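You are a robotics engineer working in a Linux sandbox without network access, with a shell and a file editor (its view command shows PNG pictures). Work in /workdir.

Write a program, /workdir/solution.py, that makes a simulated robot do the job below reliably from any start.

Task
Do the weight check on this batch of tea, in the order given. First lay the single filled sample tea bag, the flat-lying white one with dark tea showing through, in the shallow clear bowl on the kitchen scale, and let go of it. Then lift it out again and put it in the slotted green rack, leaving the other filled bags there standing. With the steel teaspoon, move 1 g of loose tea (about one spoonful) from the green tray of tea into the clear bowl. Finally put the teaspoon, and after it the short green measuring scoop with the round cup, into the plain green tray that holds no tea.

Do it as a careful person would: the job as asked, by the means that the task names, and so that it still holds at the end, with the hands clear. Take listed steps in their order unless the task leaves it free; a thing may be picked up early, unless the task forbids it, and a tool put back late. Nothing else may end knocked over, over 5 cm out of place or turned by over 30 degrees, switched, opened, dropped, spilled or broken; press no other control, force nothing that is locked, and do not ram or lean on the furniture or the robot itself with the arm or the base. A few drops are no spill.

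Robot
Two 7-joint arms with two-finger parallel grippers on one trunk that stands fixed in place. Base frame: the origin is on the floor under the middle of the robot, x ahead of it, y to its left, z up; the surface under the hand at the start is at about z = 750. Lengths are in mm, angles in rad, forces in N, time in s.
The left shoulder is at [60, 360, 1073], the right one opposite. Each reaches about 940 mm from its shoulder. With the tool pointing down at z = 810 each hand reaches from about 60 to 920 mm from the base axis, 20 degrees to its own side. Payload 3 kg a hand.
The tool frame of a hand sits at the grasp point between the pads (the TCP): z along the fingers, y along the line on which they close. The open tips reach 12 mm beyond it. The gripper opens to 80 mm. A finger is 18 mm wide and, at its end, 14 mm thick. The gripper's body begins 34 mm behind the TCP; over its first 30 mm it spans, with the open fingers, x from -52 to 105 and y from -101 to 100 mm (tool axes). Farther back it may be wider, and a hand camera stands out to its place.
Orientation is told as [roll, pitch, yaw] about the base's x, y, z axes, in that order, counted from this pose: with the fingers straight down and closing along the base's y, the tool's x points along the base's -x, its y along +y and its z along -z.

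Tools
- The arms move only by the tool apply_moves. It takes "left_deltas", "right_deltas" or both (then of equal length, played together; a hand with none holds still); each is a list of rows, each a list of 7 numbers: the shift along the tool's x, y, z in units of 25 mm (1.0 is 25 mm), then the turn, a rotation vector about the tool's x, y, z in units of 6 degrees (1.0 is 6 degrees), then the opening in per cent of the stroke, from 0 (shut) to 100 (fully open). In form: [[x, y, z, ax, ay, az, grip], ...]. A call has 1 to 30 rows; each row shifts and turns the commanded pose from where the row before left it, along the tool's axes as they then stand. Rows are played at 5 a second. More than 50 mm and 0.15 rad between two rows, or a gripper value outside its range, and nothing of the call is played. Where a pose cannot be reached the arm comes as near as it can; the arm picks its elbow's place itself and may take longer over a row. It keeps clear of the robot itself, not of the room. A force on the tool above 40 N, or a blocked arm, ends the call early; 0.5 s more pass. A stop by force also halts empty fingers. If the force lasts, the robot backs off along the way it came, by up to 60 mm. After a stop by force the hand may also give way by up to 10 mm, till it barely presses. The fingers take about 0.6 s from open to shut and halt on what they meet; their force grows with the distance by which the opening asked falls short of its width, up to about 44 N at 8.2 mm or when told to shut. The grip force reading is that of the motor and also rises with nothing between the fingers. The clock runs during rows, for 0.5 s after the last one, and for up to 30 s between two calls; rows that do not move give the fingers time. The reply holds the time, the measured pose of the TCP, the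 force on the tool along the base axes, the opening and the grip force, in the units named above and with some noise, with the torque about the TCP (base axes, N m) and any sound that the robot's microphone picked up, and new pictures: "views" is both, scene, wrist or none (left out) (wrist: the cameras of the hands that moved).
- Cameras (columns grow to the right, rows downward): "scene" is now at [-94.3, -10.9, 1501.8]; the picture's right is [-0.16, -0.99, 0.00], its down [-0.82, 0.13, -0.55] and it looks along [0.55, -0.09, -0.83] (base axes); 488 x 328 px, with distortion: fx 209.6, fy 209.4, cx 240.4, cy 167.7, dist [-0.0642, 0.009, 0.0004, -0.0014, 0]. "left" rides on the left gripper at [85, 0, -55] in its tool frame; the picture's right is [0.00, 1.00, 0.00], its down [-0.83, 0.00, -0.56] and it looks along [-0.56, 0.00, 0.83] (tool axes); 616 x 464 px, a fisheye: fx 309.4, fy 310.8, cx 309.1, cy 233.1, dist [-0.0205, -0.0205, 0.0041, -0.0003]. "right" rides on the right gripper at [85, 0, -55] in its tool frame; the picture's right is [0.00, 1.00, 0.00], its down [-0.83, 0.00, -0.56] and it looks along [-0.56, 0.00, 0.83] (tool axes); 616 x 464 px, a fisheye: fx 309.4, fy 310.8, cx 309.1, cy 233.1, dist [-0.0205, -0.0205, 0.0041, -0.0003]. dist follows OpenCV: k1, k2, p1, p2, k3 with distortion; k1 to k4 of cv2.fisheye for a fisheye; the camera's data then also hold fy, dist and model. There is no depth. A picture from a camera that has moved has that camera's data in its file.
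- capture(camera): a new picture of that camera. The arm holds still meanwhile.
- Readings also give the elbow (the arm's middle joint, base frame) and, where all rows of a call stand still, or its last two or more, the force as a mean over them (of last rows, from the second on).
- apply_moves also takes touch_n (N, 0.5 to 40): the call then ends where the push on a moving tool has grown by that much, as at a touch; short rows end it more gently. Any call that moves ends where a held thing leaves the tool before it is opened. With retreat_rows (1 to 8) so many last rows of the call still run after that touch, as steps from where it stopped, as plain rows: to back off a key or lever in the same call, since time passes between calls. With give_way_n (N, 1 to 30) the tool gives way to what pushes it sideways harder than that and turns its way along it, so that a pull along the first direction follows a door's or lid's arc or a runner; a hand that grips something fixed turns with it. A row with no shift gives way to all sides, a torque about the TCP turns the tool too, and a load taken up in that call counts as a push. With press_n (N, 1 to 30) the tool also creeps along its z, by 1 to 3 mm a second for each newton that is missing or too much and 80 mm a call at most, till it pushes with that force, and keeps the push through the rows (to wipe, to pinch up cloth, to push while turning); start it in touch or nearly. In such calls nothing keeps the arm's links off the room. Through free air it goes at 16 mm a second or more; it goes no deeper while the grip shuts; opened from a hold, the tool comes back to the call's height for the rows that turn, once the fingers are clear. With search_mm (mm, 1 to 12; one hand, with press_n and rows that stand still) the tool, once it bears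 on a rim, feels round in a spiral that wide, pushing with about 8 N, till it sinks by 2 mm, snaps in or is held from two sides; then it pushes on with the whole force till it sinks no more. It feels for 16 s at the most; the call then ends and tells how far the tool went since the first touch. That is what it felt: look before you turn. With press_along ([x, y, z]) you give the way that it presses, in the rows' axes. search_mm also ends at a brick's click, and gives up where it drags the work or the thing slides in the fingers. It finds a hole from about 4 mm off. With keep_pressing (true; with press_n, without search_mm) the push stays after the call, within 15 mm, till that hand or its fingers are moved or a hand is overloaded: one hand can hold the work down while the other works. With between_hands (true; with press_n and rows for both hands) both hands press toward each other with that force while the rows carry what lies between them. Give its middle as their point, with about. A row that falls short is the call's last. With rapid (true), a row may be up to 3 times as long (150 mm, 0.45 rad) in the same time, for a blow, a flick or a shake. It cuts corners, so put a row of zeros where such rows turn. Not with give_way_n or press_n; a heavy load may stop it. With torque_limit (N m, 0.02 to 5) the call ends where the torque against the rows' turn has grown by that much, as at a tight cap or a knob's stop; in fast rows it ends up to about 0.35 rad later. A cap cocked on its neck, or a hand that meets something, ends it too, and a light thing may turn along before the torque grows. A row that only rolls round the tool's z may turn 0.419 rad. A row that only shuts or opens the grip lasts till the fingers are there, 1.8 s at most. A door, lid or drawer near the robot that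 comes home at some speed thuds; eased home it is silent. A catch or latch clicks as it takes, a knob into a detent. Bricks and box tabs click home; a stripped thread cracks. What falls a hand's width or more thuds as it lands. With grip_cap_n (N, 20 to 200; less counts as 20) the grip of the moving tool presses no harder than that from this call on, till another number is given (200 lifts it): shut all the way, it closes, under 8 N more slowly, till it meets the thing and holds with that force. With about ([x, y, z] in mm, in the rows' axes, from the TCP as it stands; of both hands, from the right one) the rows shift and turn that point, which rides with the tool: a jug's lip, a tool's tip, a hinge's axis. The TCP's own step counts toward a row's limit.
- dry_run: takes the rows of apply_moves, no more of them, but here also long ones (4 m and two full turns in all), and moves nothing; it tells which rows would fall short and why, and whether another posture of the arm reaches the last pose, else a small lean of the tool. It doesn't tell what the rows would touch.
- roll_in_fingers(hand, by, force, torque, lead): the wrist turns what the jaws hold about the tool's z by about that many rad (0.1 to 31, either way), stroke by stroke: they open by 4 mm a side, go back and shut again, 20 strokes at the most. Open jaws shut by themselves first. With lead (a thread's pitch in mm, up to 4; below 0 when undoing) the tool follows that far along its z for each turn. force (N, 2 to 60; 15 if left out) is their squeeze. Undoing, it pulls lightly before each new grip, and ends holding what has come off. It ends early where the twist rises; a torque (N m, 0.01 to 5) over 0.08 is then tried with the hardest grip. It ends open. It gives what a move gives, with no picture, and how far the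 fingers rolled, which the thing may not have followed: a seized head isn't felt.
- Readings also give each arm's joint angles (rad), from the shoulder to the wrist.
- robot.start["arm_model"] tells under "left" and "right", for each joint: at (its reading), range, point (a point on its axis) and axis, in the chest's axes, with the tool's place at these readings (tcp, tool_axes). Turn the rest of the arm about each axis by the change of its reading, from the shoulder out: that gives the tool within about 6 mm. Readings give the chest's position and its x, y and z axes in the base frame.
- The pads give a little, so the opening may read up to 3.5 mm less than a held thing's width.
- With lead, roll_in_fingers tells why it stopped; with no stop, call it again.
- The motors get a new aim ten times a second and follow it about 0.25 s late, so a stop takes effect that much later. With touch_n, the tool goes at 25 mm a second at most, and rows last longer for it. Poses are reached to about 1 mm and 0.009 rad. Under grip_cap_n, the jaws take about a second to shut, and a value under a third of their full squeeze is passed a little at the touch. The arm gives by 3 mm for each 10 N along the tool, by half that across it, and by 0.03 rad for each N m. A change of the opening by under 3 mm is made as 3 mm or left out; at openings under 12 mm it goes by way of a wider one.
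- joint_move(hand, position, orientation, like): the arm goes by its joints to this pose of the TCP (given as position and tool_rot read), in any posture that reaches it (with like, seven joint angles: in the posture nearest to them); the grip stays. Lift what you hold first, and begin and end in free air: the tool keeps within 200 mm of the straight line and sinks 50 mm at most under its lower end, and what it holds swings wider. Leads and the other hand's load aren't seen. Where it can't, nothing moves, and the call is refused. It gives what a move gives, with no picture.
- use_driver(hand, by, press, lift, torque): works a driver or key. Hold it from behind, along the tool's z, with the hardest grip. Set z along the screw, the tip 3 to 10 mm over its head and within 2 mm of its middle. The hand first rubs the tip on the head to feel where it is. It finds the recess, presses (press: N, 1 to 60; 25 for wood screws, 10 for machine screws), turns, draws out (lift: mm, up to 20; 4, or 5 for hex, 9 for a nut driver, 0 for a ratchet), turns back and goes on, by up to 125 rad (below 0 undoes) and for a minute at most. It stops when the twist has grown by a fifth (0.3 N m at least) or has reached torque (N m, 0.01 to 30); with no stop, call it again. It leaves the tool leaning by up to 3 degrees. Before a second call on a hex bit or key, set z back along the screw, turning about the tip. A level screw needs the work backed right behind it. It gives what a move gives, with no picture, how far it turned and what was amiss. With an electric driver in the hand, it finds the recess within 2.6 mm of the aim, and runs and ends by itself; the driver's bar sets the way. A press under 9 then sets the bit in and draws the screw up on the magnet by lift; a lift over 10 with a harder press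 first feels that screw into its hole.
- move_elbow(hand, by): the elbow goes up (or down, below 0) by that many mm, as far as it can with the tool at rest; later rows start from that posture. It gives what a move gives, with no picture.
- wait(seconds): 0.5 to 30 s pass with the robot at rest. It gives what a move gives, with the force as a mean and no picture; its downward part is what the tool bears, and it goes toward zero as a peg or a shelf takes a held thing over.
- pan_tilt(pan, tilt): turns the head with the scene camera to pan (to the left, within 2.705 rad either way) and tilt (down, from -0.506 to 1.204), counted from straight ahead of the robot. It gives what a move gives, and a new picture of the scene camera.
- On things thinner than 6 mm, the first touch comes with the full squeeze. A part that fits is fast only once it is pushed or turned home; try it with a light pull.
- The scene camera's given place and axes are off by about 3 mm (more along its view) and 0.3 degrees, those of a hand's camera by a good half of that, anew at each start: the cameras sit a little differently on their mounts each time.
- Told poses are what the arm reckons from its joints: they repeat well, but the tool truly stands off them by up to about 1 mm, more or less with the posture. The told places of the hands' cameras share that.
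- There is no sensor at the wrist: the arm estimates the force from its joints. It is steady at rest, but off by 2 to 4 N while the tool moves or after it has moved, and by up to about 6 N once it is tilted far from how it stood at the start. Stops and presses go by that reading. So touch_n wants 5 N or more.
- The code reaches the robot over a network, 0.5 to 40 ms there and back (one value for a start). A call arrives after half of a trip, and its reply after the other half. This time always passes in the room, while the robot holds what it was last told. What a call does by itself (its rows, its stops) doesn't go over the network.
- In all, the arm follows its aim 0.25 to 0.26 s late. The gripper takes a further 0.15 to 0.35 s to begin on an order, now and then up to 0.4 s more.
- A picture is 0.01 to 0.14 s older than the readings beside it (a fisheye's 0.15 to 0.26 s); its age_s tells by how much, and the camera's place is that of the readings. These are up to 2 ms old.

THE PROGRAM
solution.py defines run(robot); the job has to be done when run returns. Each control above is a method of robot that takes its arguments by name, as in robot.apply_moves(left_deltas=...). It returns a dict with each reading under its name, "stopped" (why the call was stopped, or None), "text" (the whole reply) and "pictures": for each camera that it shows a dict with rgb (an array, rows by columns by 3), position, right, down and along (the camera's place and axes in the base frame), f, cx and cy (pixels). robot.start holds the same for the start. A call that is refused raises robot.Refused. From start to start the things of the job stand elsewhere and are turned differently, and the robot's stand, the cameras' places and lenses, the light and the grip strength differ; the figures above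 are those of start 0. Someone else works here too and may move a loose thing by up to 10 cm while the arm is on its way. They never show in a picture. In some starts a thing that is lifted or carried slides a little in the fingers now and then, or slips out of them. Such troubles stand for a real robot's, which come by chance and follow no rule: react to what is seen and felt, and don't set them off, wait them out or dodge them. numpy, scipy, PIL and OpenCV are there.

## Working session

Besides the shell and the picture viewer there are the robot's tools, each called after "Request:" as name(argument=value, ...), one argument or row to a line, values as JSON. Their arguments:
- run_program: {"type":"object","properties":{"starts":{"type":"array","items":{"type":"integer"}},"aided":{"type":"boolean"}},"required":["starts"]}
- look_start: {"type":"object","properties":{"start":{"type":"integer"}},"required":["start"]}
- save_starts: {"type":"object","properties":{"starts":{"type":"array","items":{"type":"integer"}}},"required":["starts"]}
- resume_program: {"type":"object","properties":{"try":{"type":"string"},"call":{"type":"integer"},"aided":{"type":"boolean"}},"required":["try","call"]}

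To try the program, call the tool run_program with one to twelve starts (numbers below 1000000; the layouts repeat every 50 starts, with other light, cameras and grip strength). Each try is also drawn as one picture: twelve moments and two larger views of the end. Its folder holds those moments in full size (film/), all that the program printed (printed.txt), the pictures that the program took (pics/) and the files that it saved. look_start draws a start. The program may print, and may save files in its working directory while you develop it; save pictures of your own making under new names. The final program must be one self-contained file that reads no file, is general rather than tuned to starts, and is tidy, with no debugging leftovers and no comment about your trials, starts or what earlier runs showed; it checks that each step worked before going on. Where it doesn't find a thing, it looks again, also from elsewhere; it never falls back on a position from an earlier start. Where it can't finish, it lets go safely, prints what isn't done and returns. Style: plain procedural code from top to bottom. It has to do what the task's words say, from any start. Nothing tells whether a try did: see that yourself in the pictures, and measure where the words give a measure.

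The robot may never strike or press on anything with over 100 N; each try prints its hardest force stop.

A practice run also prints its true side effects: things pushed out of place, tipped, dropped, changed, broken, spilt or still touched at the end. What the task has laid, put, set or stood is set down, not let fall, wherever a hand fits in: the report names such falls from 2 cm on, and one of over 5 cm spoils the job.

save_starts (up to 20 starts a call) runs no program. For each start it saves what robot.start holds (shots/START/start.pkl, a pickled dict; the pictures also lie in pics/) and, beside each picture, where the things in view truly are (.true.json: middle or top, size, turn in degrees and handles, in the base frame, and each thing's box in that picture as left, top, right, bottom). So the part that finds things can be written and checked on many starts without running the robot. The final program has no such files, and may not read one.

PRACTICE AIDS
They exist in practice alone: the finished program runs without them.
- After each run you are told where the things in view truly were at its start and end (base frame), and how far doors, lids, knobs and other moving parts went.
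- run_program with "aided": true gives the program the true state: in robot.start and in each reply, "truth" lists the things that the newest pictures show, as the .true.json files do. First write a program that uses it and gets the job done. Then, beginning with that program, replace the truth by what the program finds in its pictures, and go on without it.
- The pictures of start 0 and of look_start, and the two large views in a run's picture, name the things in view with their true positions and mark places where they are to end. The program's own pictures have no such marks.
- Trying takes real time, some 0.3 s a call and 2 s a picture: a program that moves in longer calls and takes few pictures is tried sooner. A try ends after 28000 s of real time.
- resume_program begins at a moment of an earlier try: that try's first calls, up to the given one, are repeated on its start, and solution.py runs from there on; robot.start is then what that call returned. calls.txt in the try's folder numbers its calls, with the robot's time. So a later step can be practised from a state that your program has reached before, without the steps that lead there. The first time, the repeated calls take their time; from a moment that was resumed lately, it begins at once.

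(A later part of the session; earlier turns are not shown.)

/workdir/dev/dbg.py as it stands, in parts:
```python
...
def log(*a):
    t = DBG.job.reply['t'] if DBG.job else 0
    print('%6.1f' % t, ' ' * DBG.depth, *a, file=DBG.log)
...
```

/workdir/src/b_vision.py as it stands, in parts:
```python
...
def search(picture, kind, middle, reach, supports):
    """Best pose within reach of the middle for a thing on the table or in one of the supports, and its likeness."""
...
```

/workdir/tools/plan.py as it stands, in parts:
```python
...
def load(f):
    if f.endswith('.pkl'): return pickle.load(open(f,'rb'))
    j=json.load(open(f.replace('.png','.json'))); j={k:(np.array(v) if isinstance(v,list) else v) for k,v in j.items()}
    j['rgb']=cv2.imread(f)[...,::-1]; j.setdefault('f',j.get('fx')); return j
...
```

Request:
run_program(
  starts=[32,38,35,33],
  aided=true,
)

```text
start 32: the program ran to its end; ended at 542 s after 330 calls; force stops 0; side effects: none; picture: runs/084_start32/film.png
truly, at the start (base frame, mm): sample tea bag middle [540.0, 17.0, 757.0], turned -90.0 degrees; weighing bowl middle [679.0, -364.0, 801.0], turned -90.0 degrees; slotted rack middle [751.0, 215.0, 781.0], turned -90.0 degrees; teaspoon middle [531.0, -151.0, 757.0], turned -115.0 degrees; tea tray middle [752.0, -180.0, 780.0], turned -89.0 degrees; bright green tray middle [741.0, -14.0, 780.0], turned -87.0 degrees; measuring scoop middle [478.0, -278.0, 763.0], turned 88.0 degrees; kitchen scale middle [656.0, -358.0, 766.0], turned -105.0 degrees; empty tea bag middle [627.0, -507.0, 758.0]
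truly, at the end (base frame, mm): sample tea bag middle [598.0, 169.0, 781.0]; weighing bowl middle [679.0, -364.0, 801.0], turned -90.0 degrees; slotted rack middle [751.0, 215.0, 781.0], turned -90.0 degrees; teaspoon middle [766.0, -40.0, 761.0], turned 4.0 degrees; tea tray middle [752.0, -180.0, 780.0], turned -89.0 degrees; bright green tray middle [741.0, -14.0, 780.0], turned -87.0 degrees; measuring scoop middle [672.0, -5.0, 767.0], turned 57.0 degrees; power button middle [595.0, -331.0, 772.0], slid to -0.0 (shut 0.0, open 2.0); tare button middle [589.0, -351.0, 772.0], slid to -0.0 (shut 0.0, open 2.0); kitchen scale middle [656.0, -358.0, 766.0], turned -105.0 degrees; empty tea bag middle [627.0, -507.0, 758.0]; empty tea bag middle [637.0, -516.0, 757.0]; pink basket middle [697.0, -513.0, 786.0], turned -91.0 degrees; empty tea bag middle [716.0, -516.0, 797.0]; bag bundle middle [745.0, -514.0, 798.0], turned -91.0 degrees; filled tea bag middle [667.0, 274.0, 826.0], turned -89.0 degrees
truly, parts that move: tare button slides from 0 (shut) to 2 (open) mm: -0 at the start, -0 to -0 on the way, -0 at the end; power button slides from 0 (shut) to 2 (open) mm: -0 at the start, -0 to -0 on the way, -0 at the end
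tea in the bowl: about 1.43 g
done

start 38: the program ran to its end; ended at 701 s after 460 calls; force stops 0; side effects: none; picture: runs/084_start38/film.png
truly, at the start (base frame, mm): sample tea bag middle [490.0, 17.0, 757.0], turned -90.0 degrees; weighing bowl middle [629.0, -364.0, 801.0], turned -90.0 degrees; slotted rack middle [701.0, 215.0, 781.0], turned -90.0 degrees; teaspoon middle [432.0, -128.0, 757.0], turned 74.0 degrees; tea tray middle [702.0, -180.0, 780.0], turned -88.0 degrees; bright green tray middle [691.0, -14.0, 780.0], turned -87.0 degrees; measuring scoop middle [444.0, -301.0, 763.0], turned -152.0 degrees; filled tea bag middle [603.0, 123.0, 825.0], turned -89.0 degrees; filled tea bag middle [623.0, 124.0, 825.0], turned -90.0 degrees; filled tea bag middle [640.0, 123.0, 824.0], turned -89.0 degrees; filled tea bag middle [610.0, 200.0, 825.0], turned -89.0 degrees; filled tea bag middle [627.0, 199.0, 826.0], turned -91.0 degrees; filled tea bag middle [657.0, 122.0, 826.0], turned -90.0 degrees; filled tea bag middle [647.0, 199.0, 824.0], turned -89.0 degrees; filled tea bag middle [678.0, 123.0, 825.0], turned -91.0 degrees; filled tea bag middle [665.0, 197.0, 825.0], turned -89.0 degrees
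truly, at the end (base frame, mm): sample tea bag middle [544.0, 166.0, 781.0]; weighing bowl middle [629.0, -364.0, 801.0], turned -90.0 degrees; slotted rack middle [701.0, 216.0, 781.0], turned -90.0 degrees; teaspoon middle [721.0, -41.0, 761.0], turned 4.0 degrees; tea tray middle [702.0, -180.0, 780.0], turned -88.0 degrees; bright green tray middle [692.0, -14.0, 780.0], turned -87.0 degrees; measuring scoop middle [610.0, -26.0, 767.0], turned -123.0 degrees; power button middle [545.0, -331.0, 772.0], slid to -0.0 (shut 0.0, open 2.0); tare button middle [539.0, -351.0, 772.0], slid to -0.0 (shut 0.0, open 2.0); kitchen scale middle [606.0, -358.0, 766.0], turned -105.0 degrees; empty tea bag middle [577.0, -506.0, 758.0]; empty tea bag middle [587.0, -516.0, 757.0]; empty tea bag middle [666.0, -515.0, 797.0]; pink basket middle [647.0, -512.0, 786.0], turned -91.0 degrees; bag bundle middle [695.0, -514.0, 798.0], turned -91.0 degrees; filled tea bag middle [617.0, 274.0, 826.0], turned -89.0 degrees
truly, parts that move: tare button slides from 0 (shut) to 2 (open) mm: -0 at the start, -0 to -0 on the way, -0 at the end; power button slides from 0 (shut) to 2 (open) mm: -0 at the start, -0 to -0 on the way, -0 at the end
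dose_tea: the hand did not get there
dose_tea: the hand did not get there
dose_tea: the hand did not get there
dose_tea: stopped in row 7 (right hand): the held thing left the tool; the commanded pose is now the measured one
dose_tea: stopped in row 5 (right hand): the held thing left the tool; the commanded pose is now the measured one
tea in the bowl: about 1.09 g
done

start 35: the program ran to its end; ended at 633 s after 396 calls; force stops 0; side effects: none; picture: runs/084_start35/film.png
truly, at the start (base frame, mm): sample tea bag middle [490.0, 67.0, 757.0], turned -90.0 degrees; weighing bowl middle [629.0, -314.0, 801.0], turned -90.0 degrees; slotted rack middle [701.0, 265.0, 781.0], turned -90.0 degrees; teaspoon middle [455.0, -129.0, 757.0], turned -125.0 degrees; tea tray middle [702.0, -130.0, 780.0], turned -88.0 degrees; bright green tray middle [691.0, 36.0, 780.0], turned -87.0 degrees; measuring scoop middle [435.0, -466.0, 763.0], turned -58.0 degrees; tare button middle [539.0, -301.0, 772.0], slid to -0.0 (shut 0.0, open 2.0); power button middle [545.0, -281.0, 772.0], slid to -0.0 (shut 0.0, open 2.0); kitchen scale middle [606.0, -308.0, 766.0], turned -105.0 degrees; empty tea bag middle [666.0, -465.0, 797.0]; pink basket middle [647.0, -462.0, 786.0], turned -91.0 degrees; empty tea bag middle [576.0, -452.0, 756.0]; empty tea bag middle [577.0, -456.0, 758.0]; bag bundle middle [695.0, -464.0, 798.0], turned -91.0 degrees; empty tea bag middle [567.0, -458.0, 754.0]
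truly, at the end (base frame, mm): sample tea bag middle [547.0, 214.0, 782.0]; weighing bowl middle [630.0, -315.0, 801.0], turned -90.0 degrees; slotted rack middle [701.0, 266.0, 781.0], turned -90.0 degrees; teaspoon middle [721.0, 12.0, 761.0], turned 3.0 degrees; tea tray middle [702.0, -130.0, 780.0], turned -88.0 degrees; bright green tray middle [691.0, 36.0, 780.0], turned -87.0 degrees; measuring scoop middle [618.0, 30.0, 767.0], turned -7.0 degrees; tare button middle [539.0, -301.0, 772.0], slid to -0.0 (shut 0.0, open 2.0); power button middle [545.0, -281.0, 772.0], slid to -0.0 (shut 0.0, open 2.0); kitchen scale middle [606.0, -308.0, 766.0], turned -105.0 degrees; empty tea bag middle [577.0, -456.0, 758.0]; empty tea bag middle [587.0, -466.0, 757.0]; empty tea bag middle [666.0, -465.0, 797.0]; pink basket middle [647.0, -463.0, 786.0], turned -91.0 degrees; bag bundle middle [695.0, -464.0, 798.0], turned -91.0 degrees; filled tea bag middle [617.0, 324.0, 826.0], turned -89.0 degrees
truly, parts that move: tare button slides from 0 (shut) to 2 (open) mm: -0 at the start, -0 to -0 on the way, -0 at the end; power button slides from 0 (shut) to 2 (open) mm: -0 at the start, -0 to -0 on the way, -0 at the end
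tea in the bowl: about 1.09 g
done

start 33: the program ran to its end; ended at 592 s after 363 calls; force stops 0; side effects: none; picture: runs/084_start33/film.png
truly, at the start (base frame, mm): sample tea bag middle [490.0, 17.0, 757.0], turned -90.0 degrees; weighing bowl middle [629.0, -364.0, 801.0], turned -90.0 degrees; slotted rack middle [701.0, 215.0, 781.0], turned -90.0 degrees; teaspoon middle [413.0, -201.0, 757.0], turned 89.0 degrees; tea tray middle [702.0, -180.0, 780.0], turned -88.0 degrees; bright green tray middle [691.0, -14.0, 780.0], turned -87.0 degrees; measuring scoop middle [433.0, -393.0, 763.0], turned -23.0 degrees; filled tea bag middle [603.0, 123.0, 825.0], turned -89.0 degrees; filled tea bag middle [623.0, 124.0, 825.0], turned -90.0 degrees; filled tea bag middle [640.0, 123.0, 824.0], turned -89.0 degrees; filled tea bag middle [657.0, 122.0, 826.0], turned -90.0 degrees; filled tea bag middle [678.0, 123.0, 825.0], turned -91.0 degrees; filled tea bag middle [610.0, 200.0, 825.0], turned -89.0 degrees; filled tea bag middle [627.0, 199.0, 826.0], turned -91.0 degrees; filled tea bag middle [695.0, 123.0, 825.0], turned -90.0 degrees; filled tea bag middle [647.0, 199.0, 824.0], turned -89.0 degrees
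truly, at the end (base frame, mm): sample tea bag middle [547.0, 164.0, 782.0]; weighing bowl middle [629.0, -364.0, 801.0], turned -90.0 degrees; slotted rack middle [701.0, 216.0, 781.0], turned -90.0 degrees; teaspoon middle [721.0, -43.0, 761.0], turned 2.0 degrees; tea tray middle [702.0, -180.0, 780.0], turned -88.0 degrees; bright green tray middle [691.0, -15.0, 780.0], turned -87.0 degrees; measuring scoop middle [625.0, -10.0, 767.0], turned 61.0 degrees; power button middle [545.0, -331.0, 772.0], slid to -0.0 (shut 0.0, open 2.0); tare button middle [539.0, -351.0, 772.0], slid to -0.0 (shut 0.0, open 2.0); kitchen scale middle [606.0, -358.0, 766.0], turned -105.0 degrees; empty tea bag middle [576.0, -502.0, 756.0]; empty tea bag middle [577.0, -506.0, 758.0]; empty tea bag middle [587.0, -516.0, 757.0]; empty tea bag middle [666.0, -515.0, 797.0]; pink basket middle [647.0, -512.0, 786.0], turned -91.0 degrees; bag bundle middle [695.0, -514.0, 798.0], turned -91.0 degrees
truly, parts that move: tare button slides from 0 (shut) to 2 (open) mm: -0 at the start, -0 to -0 on the way, -0 at the end; power button slides from 0 (shut) to 2 (open) mm: -0 at the start, -0 to -0 on the way, -0 at the end
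tea in the bowl: about 1.18 g
done
```

```bash
cd /workdir; grep -E "weigh|dig|pour|measure" runs/084_start32/log.txt | cut -c1-150; echo; grep -E "!!|weigh|dig|pour|measure|unwind|posture|move" runs/084_start38/log.txt | cut -c1-210
```

```text
 220.3   measure_spoon -> [-0.8  1.3  0.5] p30 truetilt 1 mytilt 1.1 open 6.4
 223.8   weigh_by_eye -> 0.00 clumps 0.0 p31
 233.2   dig 0 77 -> None 
 239.3   pour [ 673.2 -380.7  750. ] 1.41 26.00 -> None 
 241.9   weigh_by_eye -> 0.00 clumps 0.0 p32
 248.5   pour [ 672.5 -350.7  750. ] 1.41 40.00 -> None 
 250.9   weigh_by_eye -> 0.42 clumps 5.0 p33
 258.9   pour [ 657.8 -365.1  750. ] 1.41 44.06 -> None 
 262.8   weigh_by_eye -> 0.42 clumps 5.0 p34
 270.1   pour [ 673.2 -380.7  750. ] 1.41 48.12 -> None 
 272.7   weigh_by_eye -> 0.50 clumps 6.0 p35
 280.0   pour [ 672.5 -350.7  750. ] 1.41 52.12 -> None 
 282.2   weigh_by_eye -> 0.50 clumps 6.0 p36
 291.0   pour [ 657.8 -365.1  750. ] 1.41 56.12 -> None 
 294.6   weigh_by_eye -> 0.50 clumps 6.0 p37
 302.6   pour [ 673.2 -380.7  750. ] 1.41 60.12 -> None 
 306.6   weigh_by_eye -> 0.50 clumps 6.0 p38
 317.1   pour [ 672.5 -350.7  750. ] 1.41 64 -> None 
 320.8   weigh_by_eye -> 0.50 clumps 6.0 p39
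 333.0   pour [ 718.7 -181.6  750. ] -58.59 78 -> None 
 336.8   measure_spoon -> [ 1.  10.3 -1.2] p40 truetilt 7 mytilt 8.9 open 5.8
 374.4   measure_spoon -> [0.4 0.9 2.5] p44 truetilt 2 mytilt 1.1 open 6.1
 385.4   dig -30 72.36 -> None 
 391.8   pour [ 673.2 -380.7  750. ] 1.41 20 -> None 
 395.6   weigh_by_eye -> 0.67 clumps 8.0 p45
 401.4   pour [ 672.5 -350.7  750. ] 1.41 28 -> None 
 404.4   weigh_by_eye -> 0.67 clumps 8.0 p46
 411.5   pour [ 657.8 -365.1  750. ] 1.41 36 -> None 
 415.1   weigh_by_eye -> 0.76 clumps 9.0 p47
 421.8   pour [ 673.2 -380.7  750. ] 1.41 40 -> None 
 425.8   weigh_by_eye -> 0.84 clumps 10.0 p48
 433.4   pour [ 672.5 -350.7  750. ] 1.41 44 -> None 
 437.1   weigh_by_eye -> 0.84 clumps 10.0 p49
 444.9   pour [ 657.8 -365.1  750. ] 1.41 48 -> None 
 449.0   weigh_by_eye -> 0.92 clumps 11.0 p50
 457.1   pour [ 673.2 -380.7  750. ] 1.41 52 -> None 
 459.9   weigh_by_eye -> 1.43 clumps 17.0 p51
 472.1   pour [ 718.7 -181.6  750. ] -58.59 78 -> None 
 476.5   measure_spoon -> [-2.2 20.3  0.5] p52 truetilt 16 mytilt 19.1 open 5.8

 189.0    move [array([ 427.2, -142.5,  758. ,  254.5,   20. ,    0. ])] -> stopped in row 13 (right hand): the force on the tool changed by as mu hand [ 427.5 -143.5  764.6  254.9   19.7    0.2] F [0.4, -0.7, 
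 194.1   pick_up spoon .. !! Mishap('the hand did not get there')
 196.1    unwind -> None joints [-1.02, 0.62, 1.23, 2.6, -0.99, 0.31, -3.4] hand [ 464.4 -143.1  865.3 -105.2   20.     0.2]
 198.8     set_down [ 434.6 -182.1  766.5  180.    20.1    0.2] !! Mishap('the hand did not get there')
 198.8    park_spoon !! Mishap('the hand did not get there')
 198.8   recover !! Mishap('the hand did not get there')
 203.9     change_posture [ 468.3 -145.1  898.8  -81.9   19.7    0.2] .. -> None joints [-1.23, 1.52, 1.55, 2.47, -1.4, 1.21, -3.64] hand [ 468.2 -145.2  898.7  -81.8   19.7    0.2]
 206.9     change_posture [ 468.2 -145.1  898.8  -81.9   19.7    0.2] .. -> None joints [-1.23, 1.52, 1.55, 2.47, -1.4, 1.21, -3.64] hand [ 468.3 -145.1  898.8  -81.9   19.7    0.2]
 209.9     change_posture [ 468.3 -145.1  898.8  -81.9   19.7    0.2] .. -> None joints [-1.23, 1.52, 1.55, 2.47, -1.4, 1.21, -3.64] hand [ 468.3 -145.1  898.8  -81.9   19.7    0.2]
 212.9     change_posture [ 468.3 -145.1  898.8  -81.9   19.7    0.2] .. -> None joints [-1.23, 1.52, 1.55, 2.47, -1.4, 1.21, -3.64] hand [ 468.2 -145.1  898.8  -81.9   19.7    0.2]
 214.4     change_posture [ 600 -200 1000    0    0    0] .. -> None joints [-1.2, 1.45, 1.89, 2.39, -1.1, 1.39, -3.63] hand [ 468.9 -145.7 1040.5  -81.9   19.7    0.2]
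 214.4    unwind -> None joints [-1.2, 1.45, 1.89, 2.39, -1.1, 1.39, -3.63] hand [ 468.9 -145.7 1040.5  -81.9   19.7    0.2]
 216.3     set_down [ 434.6 -182.1  766.5  180.    20.1    0.2] !! Mishap('the hand did not get there')
 216.3    park_spoon !! Mishap('the hand did not get there')
 216.3   recover !! Mishap('the hand did not get there')
 220.2     change_posture [ 468.  -143.1 1035.1  -76.5   19.4   -0.1] .. -> None joints [-1.08, 1.72, 1.94, 2.35, -1.24, 1.64, -3.64] hand [ 468.  -143.1 1035.1  -76.5   19.4   -0.1]
 223.2     change_posture [ 468.  -143.1 1035.1  -76.5   19.4   -0.1] .. -> None joints [-1.08, 1.72, 1.94, 2.35, -1.24, 1.64, -3.64] hand [ 468.  -143.1 1035.1  -76.5   19.4   -0.1]
 226.2     change_posture [ 468.  -143.1 1035.1  -76.5   19.4   -0.1] .. -> None joints [-1.08, 1.72, 1.94, 2.35, -1.24, 1.64, -3.64] hand [ 468.  -143.1 1035.1  -76.5   19.4   -0.1]
 229.2     change_posture [ 468.  -143.1 1035.1  -76.5   19.4   -0.1] .. -> None joints [-1.08, 1.72, 1.94, 2.35, -1.24, 1.64, -3.64] hand [ 468.  -143.1 1035.1  -76.5   19.4   -0.1]
 236.5     change_posture [ 600 -200 1000    0    0    0] .. -> None joints [0.22, 0.13, 0.07, 2.1, -0.01, 0.91, 0.3] hand [ 600.2 -199.5  999.7    0.2   -0.1   -0.1]
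 236.5    unwind -> None joints [0.22, 0.13, 0.07, 2.1, -0.01, 0.91, 0.3] hand [ 600.2 -199.5  999.7    0.2   -0.1   -0.1]
 283.4    move [array([ 431.6, -182.2,  758. ,  180.2,   20. ,    0. ])] -> stopped in row 14 (right hand): the force on the tool changed by as mu hand [ 431.9 -182.1  764.1  180.4   19.8    0. ] F [-1.2, 0.7, 
 290.0   measure_spoon -> [-0.6  1.5  6.8] p33 truetilt 7 mytilt 1.6 open 6.0
 294.0    change_posture [ 561.8 -233.2  876.2  181.6   29.4    0.1] .. -> None joints [0.09, 0.25, 0.0, 2.38, -1.68, 0.04, -1.41] hand [ 562.3 -232.9  876.   181.5   29.4    0.1]
 294.7   weigh_by_eye -> 0.00 clumps 0.0 p34
 304.7   dig 0 77 -> None 
 311.7   pour [ 622.  -380.5  750. ] 1.64 26.00 -> None 
 316.8   weigh_by_eye -> 0.08 clumps 1.0 p35
 324.0   pour [ 621.1 -350.5  750. ] 1.64 38.82 -> None 
 327.7   weigh_by_eye -> 0.17 clumps 2.0 p36
 335.3   pour [ 606.5 -364.9  750. ] 1.64 44.65 -> None 
 339.5   weigh_by_eye -> 0.25 clumps 3.0 p37
 348.7   pour [ 622.  -380.5  750. ] 1.64 49.88 -> None 
 353.0   weigh_by_eye -> 0.50 clumps 6.0 p38
 360.7   pour [ 621.1 -350.5  750. ] 1.64 53.88 -> None 
 363.7   weigh_by_eye -> 0.50 clumps 6.0 p39
 373.2   pour [ 606.5 -364.9  750. ] 1.64 57.88 -> None 
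 376.9   weigh_by_eye -> 0.50 clumps 6.0 p40
 385.2   pour [ 622.  -380.5  750. ] 1.64 61.88 -> None 
 387.9   weigh_by_eye -> 0.50 clumps 6.0 p41
 396.5   pour [ 621.1 -350.5  750. ] 1.64 64 -> None 
 400.0   weigh_by_eye -> 0.50 clumps 6.0 p42
 410.6   pour [ 667.6 -181.8  750. ] -28.36 78 -> None 
 414.2   measure_spoon -> [-3.5 17.3  2.4] p43 truetilt 15 mytilt 16.4 open 5.5
 418.0     move [array([ 436. , -180.9,  766.3,  180. ,   34.8,    0. ])] -> stopped in row 6 (right hand): the force on the tool changed by as muc hand [ 435.9 -180.9  768.2  180.1   34.9    0.3] F [-0.8, 0.1,
 445.9    move [array([ 434.5, -183.9,  759. ,  178.6,   20. ,   -6. ])] -> stopped in row 12 (right hand): the force on the tool changed by as mu hand [ 434.3 -183.6  767.   178.3   20.    -6.1] F [-0.6, -0.2,
 450.5    move [array([ 434.1, -183.5,  777.1,  178.3,   20. ,   -6.2]), array([ 453.1, -183.5,  788.1,  178.3,   20. ,   -6.2]), array([ 453.1, -183.5,  808.1,  178.3,   20. ,   -6.2]), array([ 453.1, -183.5, 
 450.5   pick_up spoon .. !! Mishap('stopped in row 7 (right hand): the held thing left the tool; the commanded pose is now the measured one')
 455.5    unwind -> None joints [0.24, 0.07, -0.01, 2.71, -1.17, 0.0, -1.72] hand [ 453.2 -184.   870.2  178.2   20.    -5.1]
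 495.8    move [array([ 445.6, -179.4,  759. ,  184.8,   20. ,    6. ])] -> stopped in row 10 (right hand): the force on the tool changed by as mu hand [ 445.5 -179.5  767.   184.8   19.9    6.1] F [-0.7, -1.1,
 500.0    move [array([ 445.5, -179.2,  777.1,  184.8,   19.9,    6.2]), array([ 453.5, -179.2,  788.1,  184.8,   19.9,    6.2]), array([ 453.5, -179.2,  808.1,  184.8,   19.9,    6.2]), array([ 453.5, -179.2, 
 500.0   pick_up spoon .. !! Mishap('stopped in row 5 (right hand): the held thing left the tool; the commanded pose is now the measured one')
 503.8    unwind -> None joints [0.82, 0.18, -0.49, 2.64, -1.24, 0.12, -1.64] hand [ 453.2 -179.9  839.1  184.8   19.9    6.1]
 546.5    move [array([ 447.6, -182.8,  758. ,  182.6,   20. ,    0. ])] -> stopped in row 14 (right hand): the force on the tool changed by as mu hand [ 447.5 -182.9  764.3  182.6   19.8   -0.1] F [-1.4, 0.1, 
 553.6   measure_spoon -> [-0.4 -0.6 -1.9] p59 truetilt 1 mytilt -0.9 open 5.8
 557.9   weigh_by_eye -> 0.50 clumps 6.0 p60
 567.8   dig -30 72.36 -> None 
 573.8   pour [ 622.2 -380.5  750. ] 1.73 20 -> None 
 577.3   weigh_by_eye -> 0.67 clumps 8.0 p61
 583.8   pour [ 621.3 -350.5  750. ] 1.73 28 -> None 
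 586.8   weigh_by_eye -> 0.67 clumps 8.0 p62
 594.0   pour [ 606.7 -364.9  750. ] 1.73 36 -> None 
 597.2   weigh_by_eye -> 0.67 clumps 8.0 p63
 604.4   pour [ 622.2 -380.5  750. ] 1.73 40 -> None 
 607.9   weigh_by_eye -> 0.84 clumps 10.0 p64
 614.4   pour [ 621.3 -350.5  750. ] 1.73 44 -> None 
 617.5   weigh_by_eye -> 1.09 clumps 13.0 p65
 628.2   pour [ 667.8 -182.3  750. ] -28.27 78 -> None 
 632.0   measure_spoon -> [-0.9  8.1  8.5] p66 truetilt 9 mytilt 8.5 open 5.7
 698.5    unwind -> None joints [0.71, 0.79, -0.31, 1.31, 0.34, 1.32, 0.33] hand [660.4 -17.4 907.8   0.   14.9  -0.1]
```

```bash
cd /workdir; cat tools/dose.py; python3 - <<'E'
import glob,re,numpy as np
digs=[]
for f in sorted(glob.glob('runs/0[78]*/log.txt')):
    if int(f[5:8])<75: continue
    cur=None; last=0; tilt=None
    for l in open(f):
        m=re.search(r'dig (\S+) (\S+) -> None',l)
        if m: cur=dict(f=f[5:-8],b=float(m[1]),r=float(m[2]),s=last,seq=[]); digs.append(cur); continue
        m=re.search(r'pour \[.*\] \S+ (\S+) -> None',l)
        if m: tilt=float(m[1]); continue
        m=re.search(r'weigh_by_eye -> \S+ clumps (\S+)',l)
        if m:
            c=float(m[1])
            if cur is not None and tilt is not None and tilt<70 : cur['seq'].append((tilt,c-last))
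            last=c; tilt=None
import pickle; pickle.dump(digs,open('dev/digs.pkl','wb'))
print(len(digs))
inc=[(t,d) for g in digs for t,d in g['seq']]
a=np.array(inc)
for lo,hi in ((0,24),(24,30),(30,38),(38,42),(42,46),(46,50),(50,54),(54,58),(58,70)):
    d=np.round(a[(a[:,0]>=lo)&(a[:,0]<hi),1]).astype(int).clip(0)
    print(lo,hi,len(d),np.bincount(d,minlength=9))
for g in digs:
    if g['s']>0: print(g['f'],g['b'],round(g['r']),'from',round(g['s']),' '.join('%d:%+d'%(t,round(d)) for t,d in g['seq']))
E
```

```text
import glob,re,sys
for pat in sys.argv[1:]:
  for f in sorted(glob.glob('runs/%s_*/log.txt'%pat)):
    out='';tilt=None;last=0
    for l in open(f):
        m=re.search(r' dig (\S+) (\S+) ->',l)
        if m: out+=' | d%s,%s'%m.groups()
        m=re.search(r' pour .* (\S+) ->',l)
        if m: tilt=float(m.group(1))
        m=re.search(r'clumps (\S+)',l)
        if m and tilt is not None:
            c=float(m.group(1))
            out+=' %d:%+.0f'%(tilt,c-last) if abs(c-last)>.5 else ' .'
            last=c
    if out: print(f.split('/')[1][:3],f.split('/')[1][9:],'=%.1f'%last,out)
139
0 24 38 [18 13  5  1  1  0  0  0  0]
24 30 72 [36 21  6  4  3  2  0  0  0]
30 38 82 [54 14  6  2  4  2  0  0  0]
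38 42 63 [37 17  3  3  0  1  1  0  0  1]
42 46 53 [33 10  5  4  1  0  0  0  0]
46 50 44 [21 10  5  5  1  0  2  0  0]
50 54 55 [32  6  5  5  3  0  2  1  1]
54 58 54 [27 12 10  4  1  0  0  0  0]
58 70 144 [65 14 22 13  8  6  4  3  5  2  0  0  0  0  0  1  1]
075_start127 -30.0 77 from 5 18:+0 25:+0 31:+0 34:+0 38:+0 41:+0 44:+2 47:+0 50:+0 53:+0 56:+1 59:+1
075_start127 30.0 73 from 10 18:+0 24:+0 30:+1 33:+0 36:+0 39:+2
075_start177 -30.0 73 from 6 18:+0 24:+0 30:+0 33:+0 36:+0 39:+0 42:+1 45:+0 48:+0 51:+0 54:+1 57:+0
075_start177 30.0 73 from 10 18:+1 24:+0 30:+0 33:+0 36:+3
075_start71 -30.0 73 from 10 18:+0 24:+0 30:+0 33:+0 36:+1
075_start72 -30.0 73 from 10 18:+0 24:+0
075_start73 -30.0 73 from 10 18:+1 24:+0 30:+0 33:+1
075_start74 -30.0 73 from 10 18:+0 24:+5
076_start0 -30.0 62 from 9 64:+4
076_start0 30.0 62 from 13 64:+2
076_start0 0.0 74 from 15 64:+2
076_start0 -30.0 64 from 17 64:+1
076_start0 30.0 64 from 18 64:+4
076_start0 -30.0 66 from 22 64:+0
076_start0 0.0 76 from 21 64:+3
076_start1 -30.0 66 from 8 64:+5
076_start1 30.0 66 from 12 64:+1
076_start1 0.0 78 from 13 
076_start11 -30.0 62 from 8 64:+2
076_start11 30.0 62 from 10 64:+5
076_start11 0.0 74 from 14 64:+6
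076_start11 -30.0 64 from 20 64:+3
076_start11 30.0 64 from 23 64:+1
076_start11 -30.0 66 from 24 64:+3
076_start11 30.0 66 from 28 64:+4
076_start11 0.0 76 from 33 64:+2
076_start14 -30.0 58 from 16 64:+4
076_start14 30.0 58 from 19 64:+5
076_start14 0.0 78 from 26 64:+2
076_start14 -30.0 64 from 28 64:+2
076_start14 30.0 64 from 30 64:+5
076_start14 -30.0 70 from 34 64:+5
076_start14 30.0 70 from 40 64:+2
076_start14 0.0 84 from 42 64:+6
076_start177 0.0 74 from 15 64:+3
076_start177 -30.0 60 from 18 64:+1
076_start177 30.0 60 from 19 64:+2
076_start177 -30.0 62 from 20 64:+2
076_start177 30.0 62 from 22 64:+0
076_start177 0.0 76 from 22 64:+4
076_start20 -30.0 58 from 9 64:+2
076_start20 30.0 58 from 11 64:+2
076_start20 0.0 78 from 13 64:+4
076_start20 -30.0 64 from 16 64:+1
076_start20 30.0 64 from 17 64:+3
076_start20 -30.0 70 from 19 64:+1
076_start20 30.0 70 from 21 64:+1
076_start20 0.0 84 from 22 64:+6
076_start22 -30.0 62 from 6 64:+8
076_start22 30.0 62 from 14 64:+2
076_start22 0.0 78 from 16 64:+2
076_start22 -30.0 68 from 18 64:+1
076_start22 30.0 68 from 19 64:+5
076_start22 -30.0 74 from 24 64:+3
076_start22 30.0 74 from 26 64:+3
076_start22 0.0 84 from 30 64:+7
076_start4 -30.0 62 from 8 64:+2
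076_start4 30.0 62 from 10 64:+1
076_start4 0.0 78 from 10 64:+7
076_start4 -30.0 68 from 17 64:+3
076_start4 30.0 68 from 20 64:+8
076_start4 -30.0 74 from 28 64:+3
076_start4 30.0 74 from 31 64:+3
076_start4 0.0 84 from 34 64:+7
078_start277 -30.0 82 from 3 22:+4 29:+0 36:+0 39:+9
078_start352 -30.0 82 from 4 21:+2 28:+0 35:+1 39:+1 42:+0 46:+1 49:+2
078_start364 -30.0 71 from 6 19:+0 26:+0 33:+1 36:+0 40:+0 43:+0 47:+1 50:+0 54:+0 57:+0 61:+0 64:+0
078_start364 30.0 64 from 9 19:+1 26:+0 33:+0 36:+0 40:+0 43:+0 47:+0 50:+0 54:+0 57:+0 61:+2
078_start371 -30.0 63 from 9 19:+1 26:+0 33:+0 36:+0 40:+0 43:+1
078_start372 -30.0 69 from 7 19:+1 26:+1 33:+0 36:+0 40:+0 43:+0 47:+0 50:+2
078_start374 -30.0 62 from 9 19:+2
080_start353 -30.0 65 from 8 19:+1 26:+4
080_start375 -30.0 62 from 10 19:+0 26:+0 33:+1 36:+0 40:+0 43:+0 47:+0 50:+0 54:+0 57:+0 61:+0 64:+0
080_start375 30.0 59 from 11 19:+0 26:+0
080_start67 -30.0 65 from 8 19:+0 26:+0 33:+1 36:+0 40:+0 43:+0 47:+0 50:+0 54:+1 57:+2
081_start420 -30.0 64 from 9 19:+0 26:+0 33:+0 36:+1 40:+1
081_start421 -30.0 66 from 8 19:+0 26:+0 33:+0 36:+0 40:+0 43:+0 47:+0 50:+0 54:+0 57:+1 61:+0 64:+0
081_start421 30.0 64 from 9 19:+0 26:+0 33:+1 36:+0 40:+0 43:+0 47:+0 50:+0 54:+1
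081_start422 -30.0 73 from 3 22:+1 31:+0 36:+1 40:+0 44:+0 48:+6
081_start423 -30.0 72 from 6 19:+0 26:+2 33:+2 36:+2
081_start424 -30.0 73 from 5 20:+1 27:+0 34:+0 37:+0 41:+0 44:+2 48:+1 51:+1 55:+1
081_start425 -30.0 64 from 9 19:+1 26:+0 33:+0 36:+0 40:+0 43:+0 47:+0 50:+0 54:+1
081_start427 -30.0 73 from 2 23:+0 35:+0 41:+1 46:+3 49:+0 53:+0 56:+2
081_start427 30.0 66 from 8 19:+2 26:+0 33:+0 36:+1
081_start429 -30.0 66 from 8 19:+0 26:+0 33:+0 36:+0 40:+0 43:+0 47:+0 50:+0 54:+0 57:+0 61:+0 64:+0
081_start429 30.0 66 from 8 19:+1 26:+0 33:+0 36:+0 40:+0 43:+0 47:+1 50:+0 54:+0 57:+0 61:+0 64:+0
081_start429 0.0 67 from 10 19:+0 26:+0 33:+0 36:+0 40:+0 43:+0 47:+0 50:+0 54:+0 57:+0 61:+1
081_start455 -30.0 72 from 6 19:+1 26:+0 33:+0 36:+1 40:+0 43:+0 47:+0 50:+3
081_start459 -30.0 73 from 5 20:+0 28:+1 35:+0 38:+0 42:+1 45:+4
084_start32 -30.0 72 from 6 20:+2 28:+0 36:+1 40:+1 44:+0 48:+1 52:+6
084_start33 -30.0 66 from 8 20:+3 28:-1 36:+0 40:+0 44:+0
084_start33 30.0 61 from 10 20:+1 28:+0 36:+0 40:+3
084_start35 -30.0 72 from 6 20:+1 28:+0 36:+0 40:+3 44:+0 48:+0 52:+3
084_start38 -30.0 72 from 6 20:+2 28:+0 36:+0 40:+2 44:+3
```

```bash
cd /workdir; grep -E "roll_of|pick_up|spot pic spoon" runs/084_start38/log.txt | cut -c1-170 | sed -n 1,40p; python3 - <<'E'
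import glob,pickle,numpy as np
e=[]
for f in sorted(glob.glob('runs/08[014]*/p*.pkl'))+sorted(glob.glob('runs/073*/p*.pkl')):
    d=pickle.load(open(f,'rb')); q=d['last']['right_joint angles']
    g=np.degrees(q[0]+q[2]-q[4]-q[6]); e.append((g-d['hand'][3],f,d['hand'].round(),q))
a=np.array([x[0] for x in e]); print(len(a),np.percentile(a,[0,1,10,50,90,99,100]))
for x in sorted(e,key=lambda x:-abs(x[0]))[:4]: print(x)
d=pickle.load(open(glob.glob('shots/*/start.pkl')[0],'rb')); print([ (j['range']) for j in d['arm_model']['right']['joints']] if 'joints' in d['arm_model']['right'] else d['arm_model']['right'].keys())
E
```

```text
  84.6   pick_up bag .. -> None hand [457.3  17.9 826.7  29.  -10.3   0.2] open 1.9 f 20 elbow [ 216. -239. 1333.]
 131.1   pick_up bag .. -> None hand [ 617.3 -358.2  861.1   30.2   -0.1   -0.1] open 1.9 f 20 elbow [ 247. -364. 1341.]
 168.4   spot pic spoon [ 431.1 -132.5  750.    75.4] 130 -> ([ 431.5 -128.2  750.    74. ] 0.37) p24 err [-0.5 -0.2 -0. ] tilt 0
 171.2   roll_of_spoon -> -6 tilt 0
 182.8     spot pic spoon [ 431.5 -128.2  750.    74. ] 120 -> ([ 430.9 -127.9  750.    75.1] 0.20) p26 err [-1.1  0.1  1.1] tilt 0
 194.1   pick_up spoon .. !! Mishap('the hand did not get there')
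 266.8   spot pic spoon [ 449.3 -181.6  750.    -0.2] 130 -> ([ 447.3 -182.   750.    -0.2] 0.32) p30 err [ 0.3 -1.  -0.2] tilt 5
 272.2   roll_of_spoon -> 6 tilt 5
 277.2     spot pic spoon [ 447.3 -182.   750.    -0.2] 120 -> ([ 445.8 -182.2  750.     0.7] 0.20) p32 err [-1.2 -1.2  0.7] tilt 5
 288.5   pick_up spoon .. -> None hand [ 453.5 -182.5  825.5  180.4   19.8    0. ] open 6.0 f 33 elbow [ 201. -304. 1362.]
 429.5   spot pic spoon [ 449.5 -182.2  750.     0.1] 130 -> ([ 450.5 -184.1  750.    -1.4] 0.31) p44 err [ 0.5 -1.1 -1.4] tilt 18
 434.9   roll_of_spoon -> 18 tilt 18
 439.9     spot pic spoon [ 450.5 -184.1  750.    -1.4] 120 -> ([ 448.5 -184.4  750.    -1.5] 0.31) p46 err [-1.5 -1.4 -1.5] tilt 18
 450.5   pick_up spoon .. !! Mishap('stopped in row 7 (right hand): the held thing left the tool; the commanded pose is now the measured one')
 472.8   spot pic spoon [ 468.7 -184.2  750.    -1.7] 130 -> ([ 461.2 -178.   750.     4.5] 0.30) p50 err [ 0.2 -0.   0.5] tilt 13
 479.1   roll_of_spoon -> -18 tilt 13
 490.2     spot pic spoon [ 461.2 -178.   750.     4.5] 120 -> ([ 459.9 -178.3  750.     5. ] 0.23) p52 err [-1.1 -0.3  1. ] tilt 13
 500.0   pick_up spoon .. !! Mishap('stopped in row 5 (right hand): the held thing left the tool; the commanded pose is now the measured one')
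 522.2   spot pic spoon [ 468.5 -178.5  750.     4.8] 130 -> ([ 463.  -182.2  750.     2.1] 0.31) p56 err [-0.  -1.2  0.1] tilt 0
 528.5   roll_of_spoon -> -6 tilt 0
 540.4     spot pic spoon [ 463.  -182.2  750.     2.1] 120 -> ([ 462.2 -182.1  750.     3.1] 0.26) p58 err [-0.8 -1.1  1.1] tilt 0
 551.4   pick_up spoon .. -> None hand [ 453.8 -183.2  825.   182.6   19.8   -0.1] open 5.8 f 33 elbow [ 196. -278. 1358.]
 656.0   spot pic spoon [721.9 -39.3 753.    3.1] 130 -> ([721.3 -42.1 753.    2. ] 0.24) p68 err [ 0.3 -1.1 -2. ] tilt 18
 679.7   pick_up scoop .. -> None hand [ 467.5 -295.9  837.2   28.6    0.5    0. ] open 49.8 f 19 elbow [ 173. -321. 1377.]
1369 [-35.5233833  -18.41027987  -4.58578582   0.80214091   7.84952179
  17.37785013  26.74651171]
(np.float64(-35.523383298111035), 'runs/084_start38/p068_locate.pkl', array([754., -39., 884.,  -0.,  10.,  -0.]), [0.6, 1.168, -0.454, 0.728, 0.48, 1.485, 0.29])
(np.float64(26.746511713305694), 'runs/081_start421/p067_put_in.pkl', array([737.,  57., 858., 184.,   7.,  -0.]), [0.311, 1.054, 0.424, 1.072, -0.508, 0.995, -2.428])
(np.float64(26.689215933792582), 'runs/081_start420/p049_put_in.pkl', array([793., -41., 858., 183.,   6.,  -0.]), [0.178, 1.079, 0.421, 1.021, -0.471, 1.019, -2.592])
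(np.float64(24.454680532782362), 'runs/081_start429/p087_put_in.pkl', array([760.,  11., 858., 183.,   6.,   0.]), [0.258, 1.044, 0.398, 1.077, -0.461, 0.998, -2.508])
dict_keys(['at', 'range', 'point', 'axis', 'slides', 'tcp', 'tool_axes'])
```

```bash
cd /workdir; python3 - <<'E'
import glob,re,collections
c=collections.Counter(); lost=[]
for f in sorted(glob.glob('runs/0[4-8]*/log.txt')):
    roll=None
    for l in open(f):
        m=re.search(r'roll_of_spoon -> (\S+) tilt (\S+)',l)
        if m: roll=(int(m[1]),m[2])
        if 'pick_up spoon' in l and roll:
            ok='->' in l and '!!' not in l
            key=(abs(roll[0])>=12, 'ok' if ok else 'left' if 'left the tool' in l or 'not in the f' in l else 'other')
            c[key]+=1
            if not ok: lost.append((f[5:-8],roll,l[30:75].strip()))
            roll=None
print(c)
for x in lost: print(x)
E
```

```text
Counter({(False, 'ok'): 195, (True, 'ok'): 30, (False, 'left'): 15, (True, 'left'): 2, (False, 'other'): 1})
('041_start160', (0, '0'), "ishap('stopped in row 7 (right hand): the hel")
('041_start160', (6, '5'), "ishap('stopped in row 6 (right hand): the hel")
('041_start166', (0, '0'), "ishap('stopped in row 5 (right hand): the hel")
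('041_start166', (0, '5'), "ishap('stopped in row 5 (right hand): the hel")
('052_start251', (0, '0'), "ishap('stopped in row 4 (right hand): the hel")
('069_start368', (-6, '0'), "ishap('stopped in row 4 (right hand): the hel")
('074_start3', (6, 'None'), "shap('stopped in row 4 (right hand): the held")
('074_start6', (-6, 'None'), "shap('stopped in row 9 (right hand): the held")
('075_start177', (0, '0'), "ishap('stopped in row 4 (right hand): the hel")
('075_start73', (0, '0'), "ishap('the spoon is not in the fingers')")
('078_start277', (0, '0'), "ishap('stopped in row 4 (right hand): the hel")
('078_start364', (0, '0'), "ishap('stopped in row 6 (right hand): the hel")
('078_start374', (0, '0'), "ishap('stopped in row 4 (right hand): the hel")
('081_start427', (6, '5'), "ishap('stopped in row 4 (right hand): the hel")
('081_start459', (0, '0'), "ishap('stopped in row 8 (right hand): the hel")
('084_start38', (-6, '0'), "ishap('the hand did not get there')")
('084_start38', (18, '18'), "ishap('stopped in row 7 (right hand): the hel")
('084_start38', (-18, '13'), "ishap('stopped in row 5 (right hand): the hel")
```

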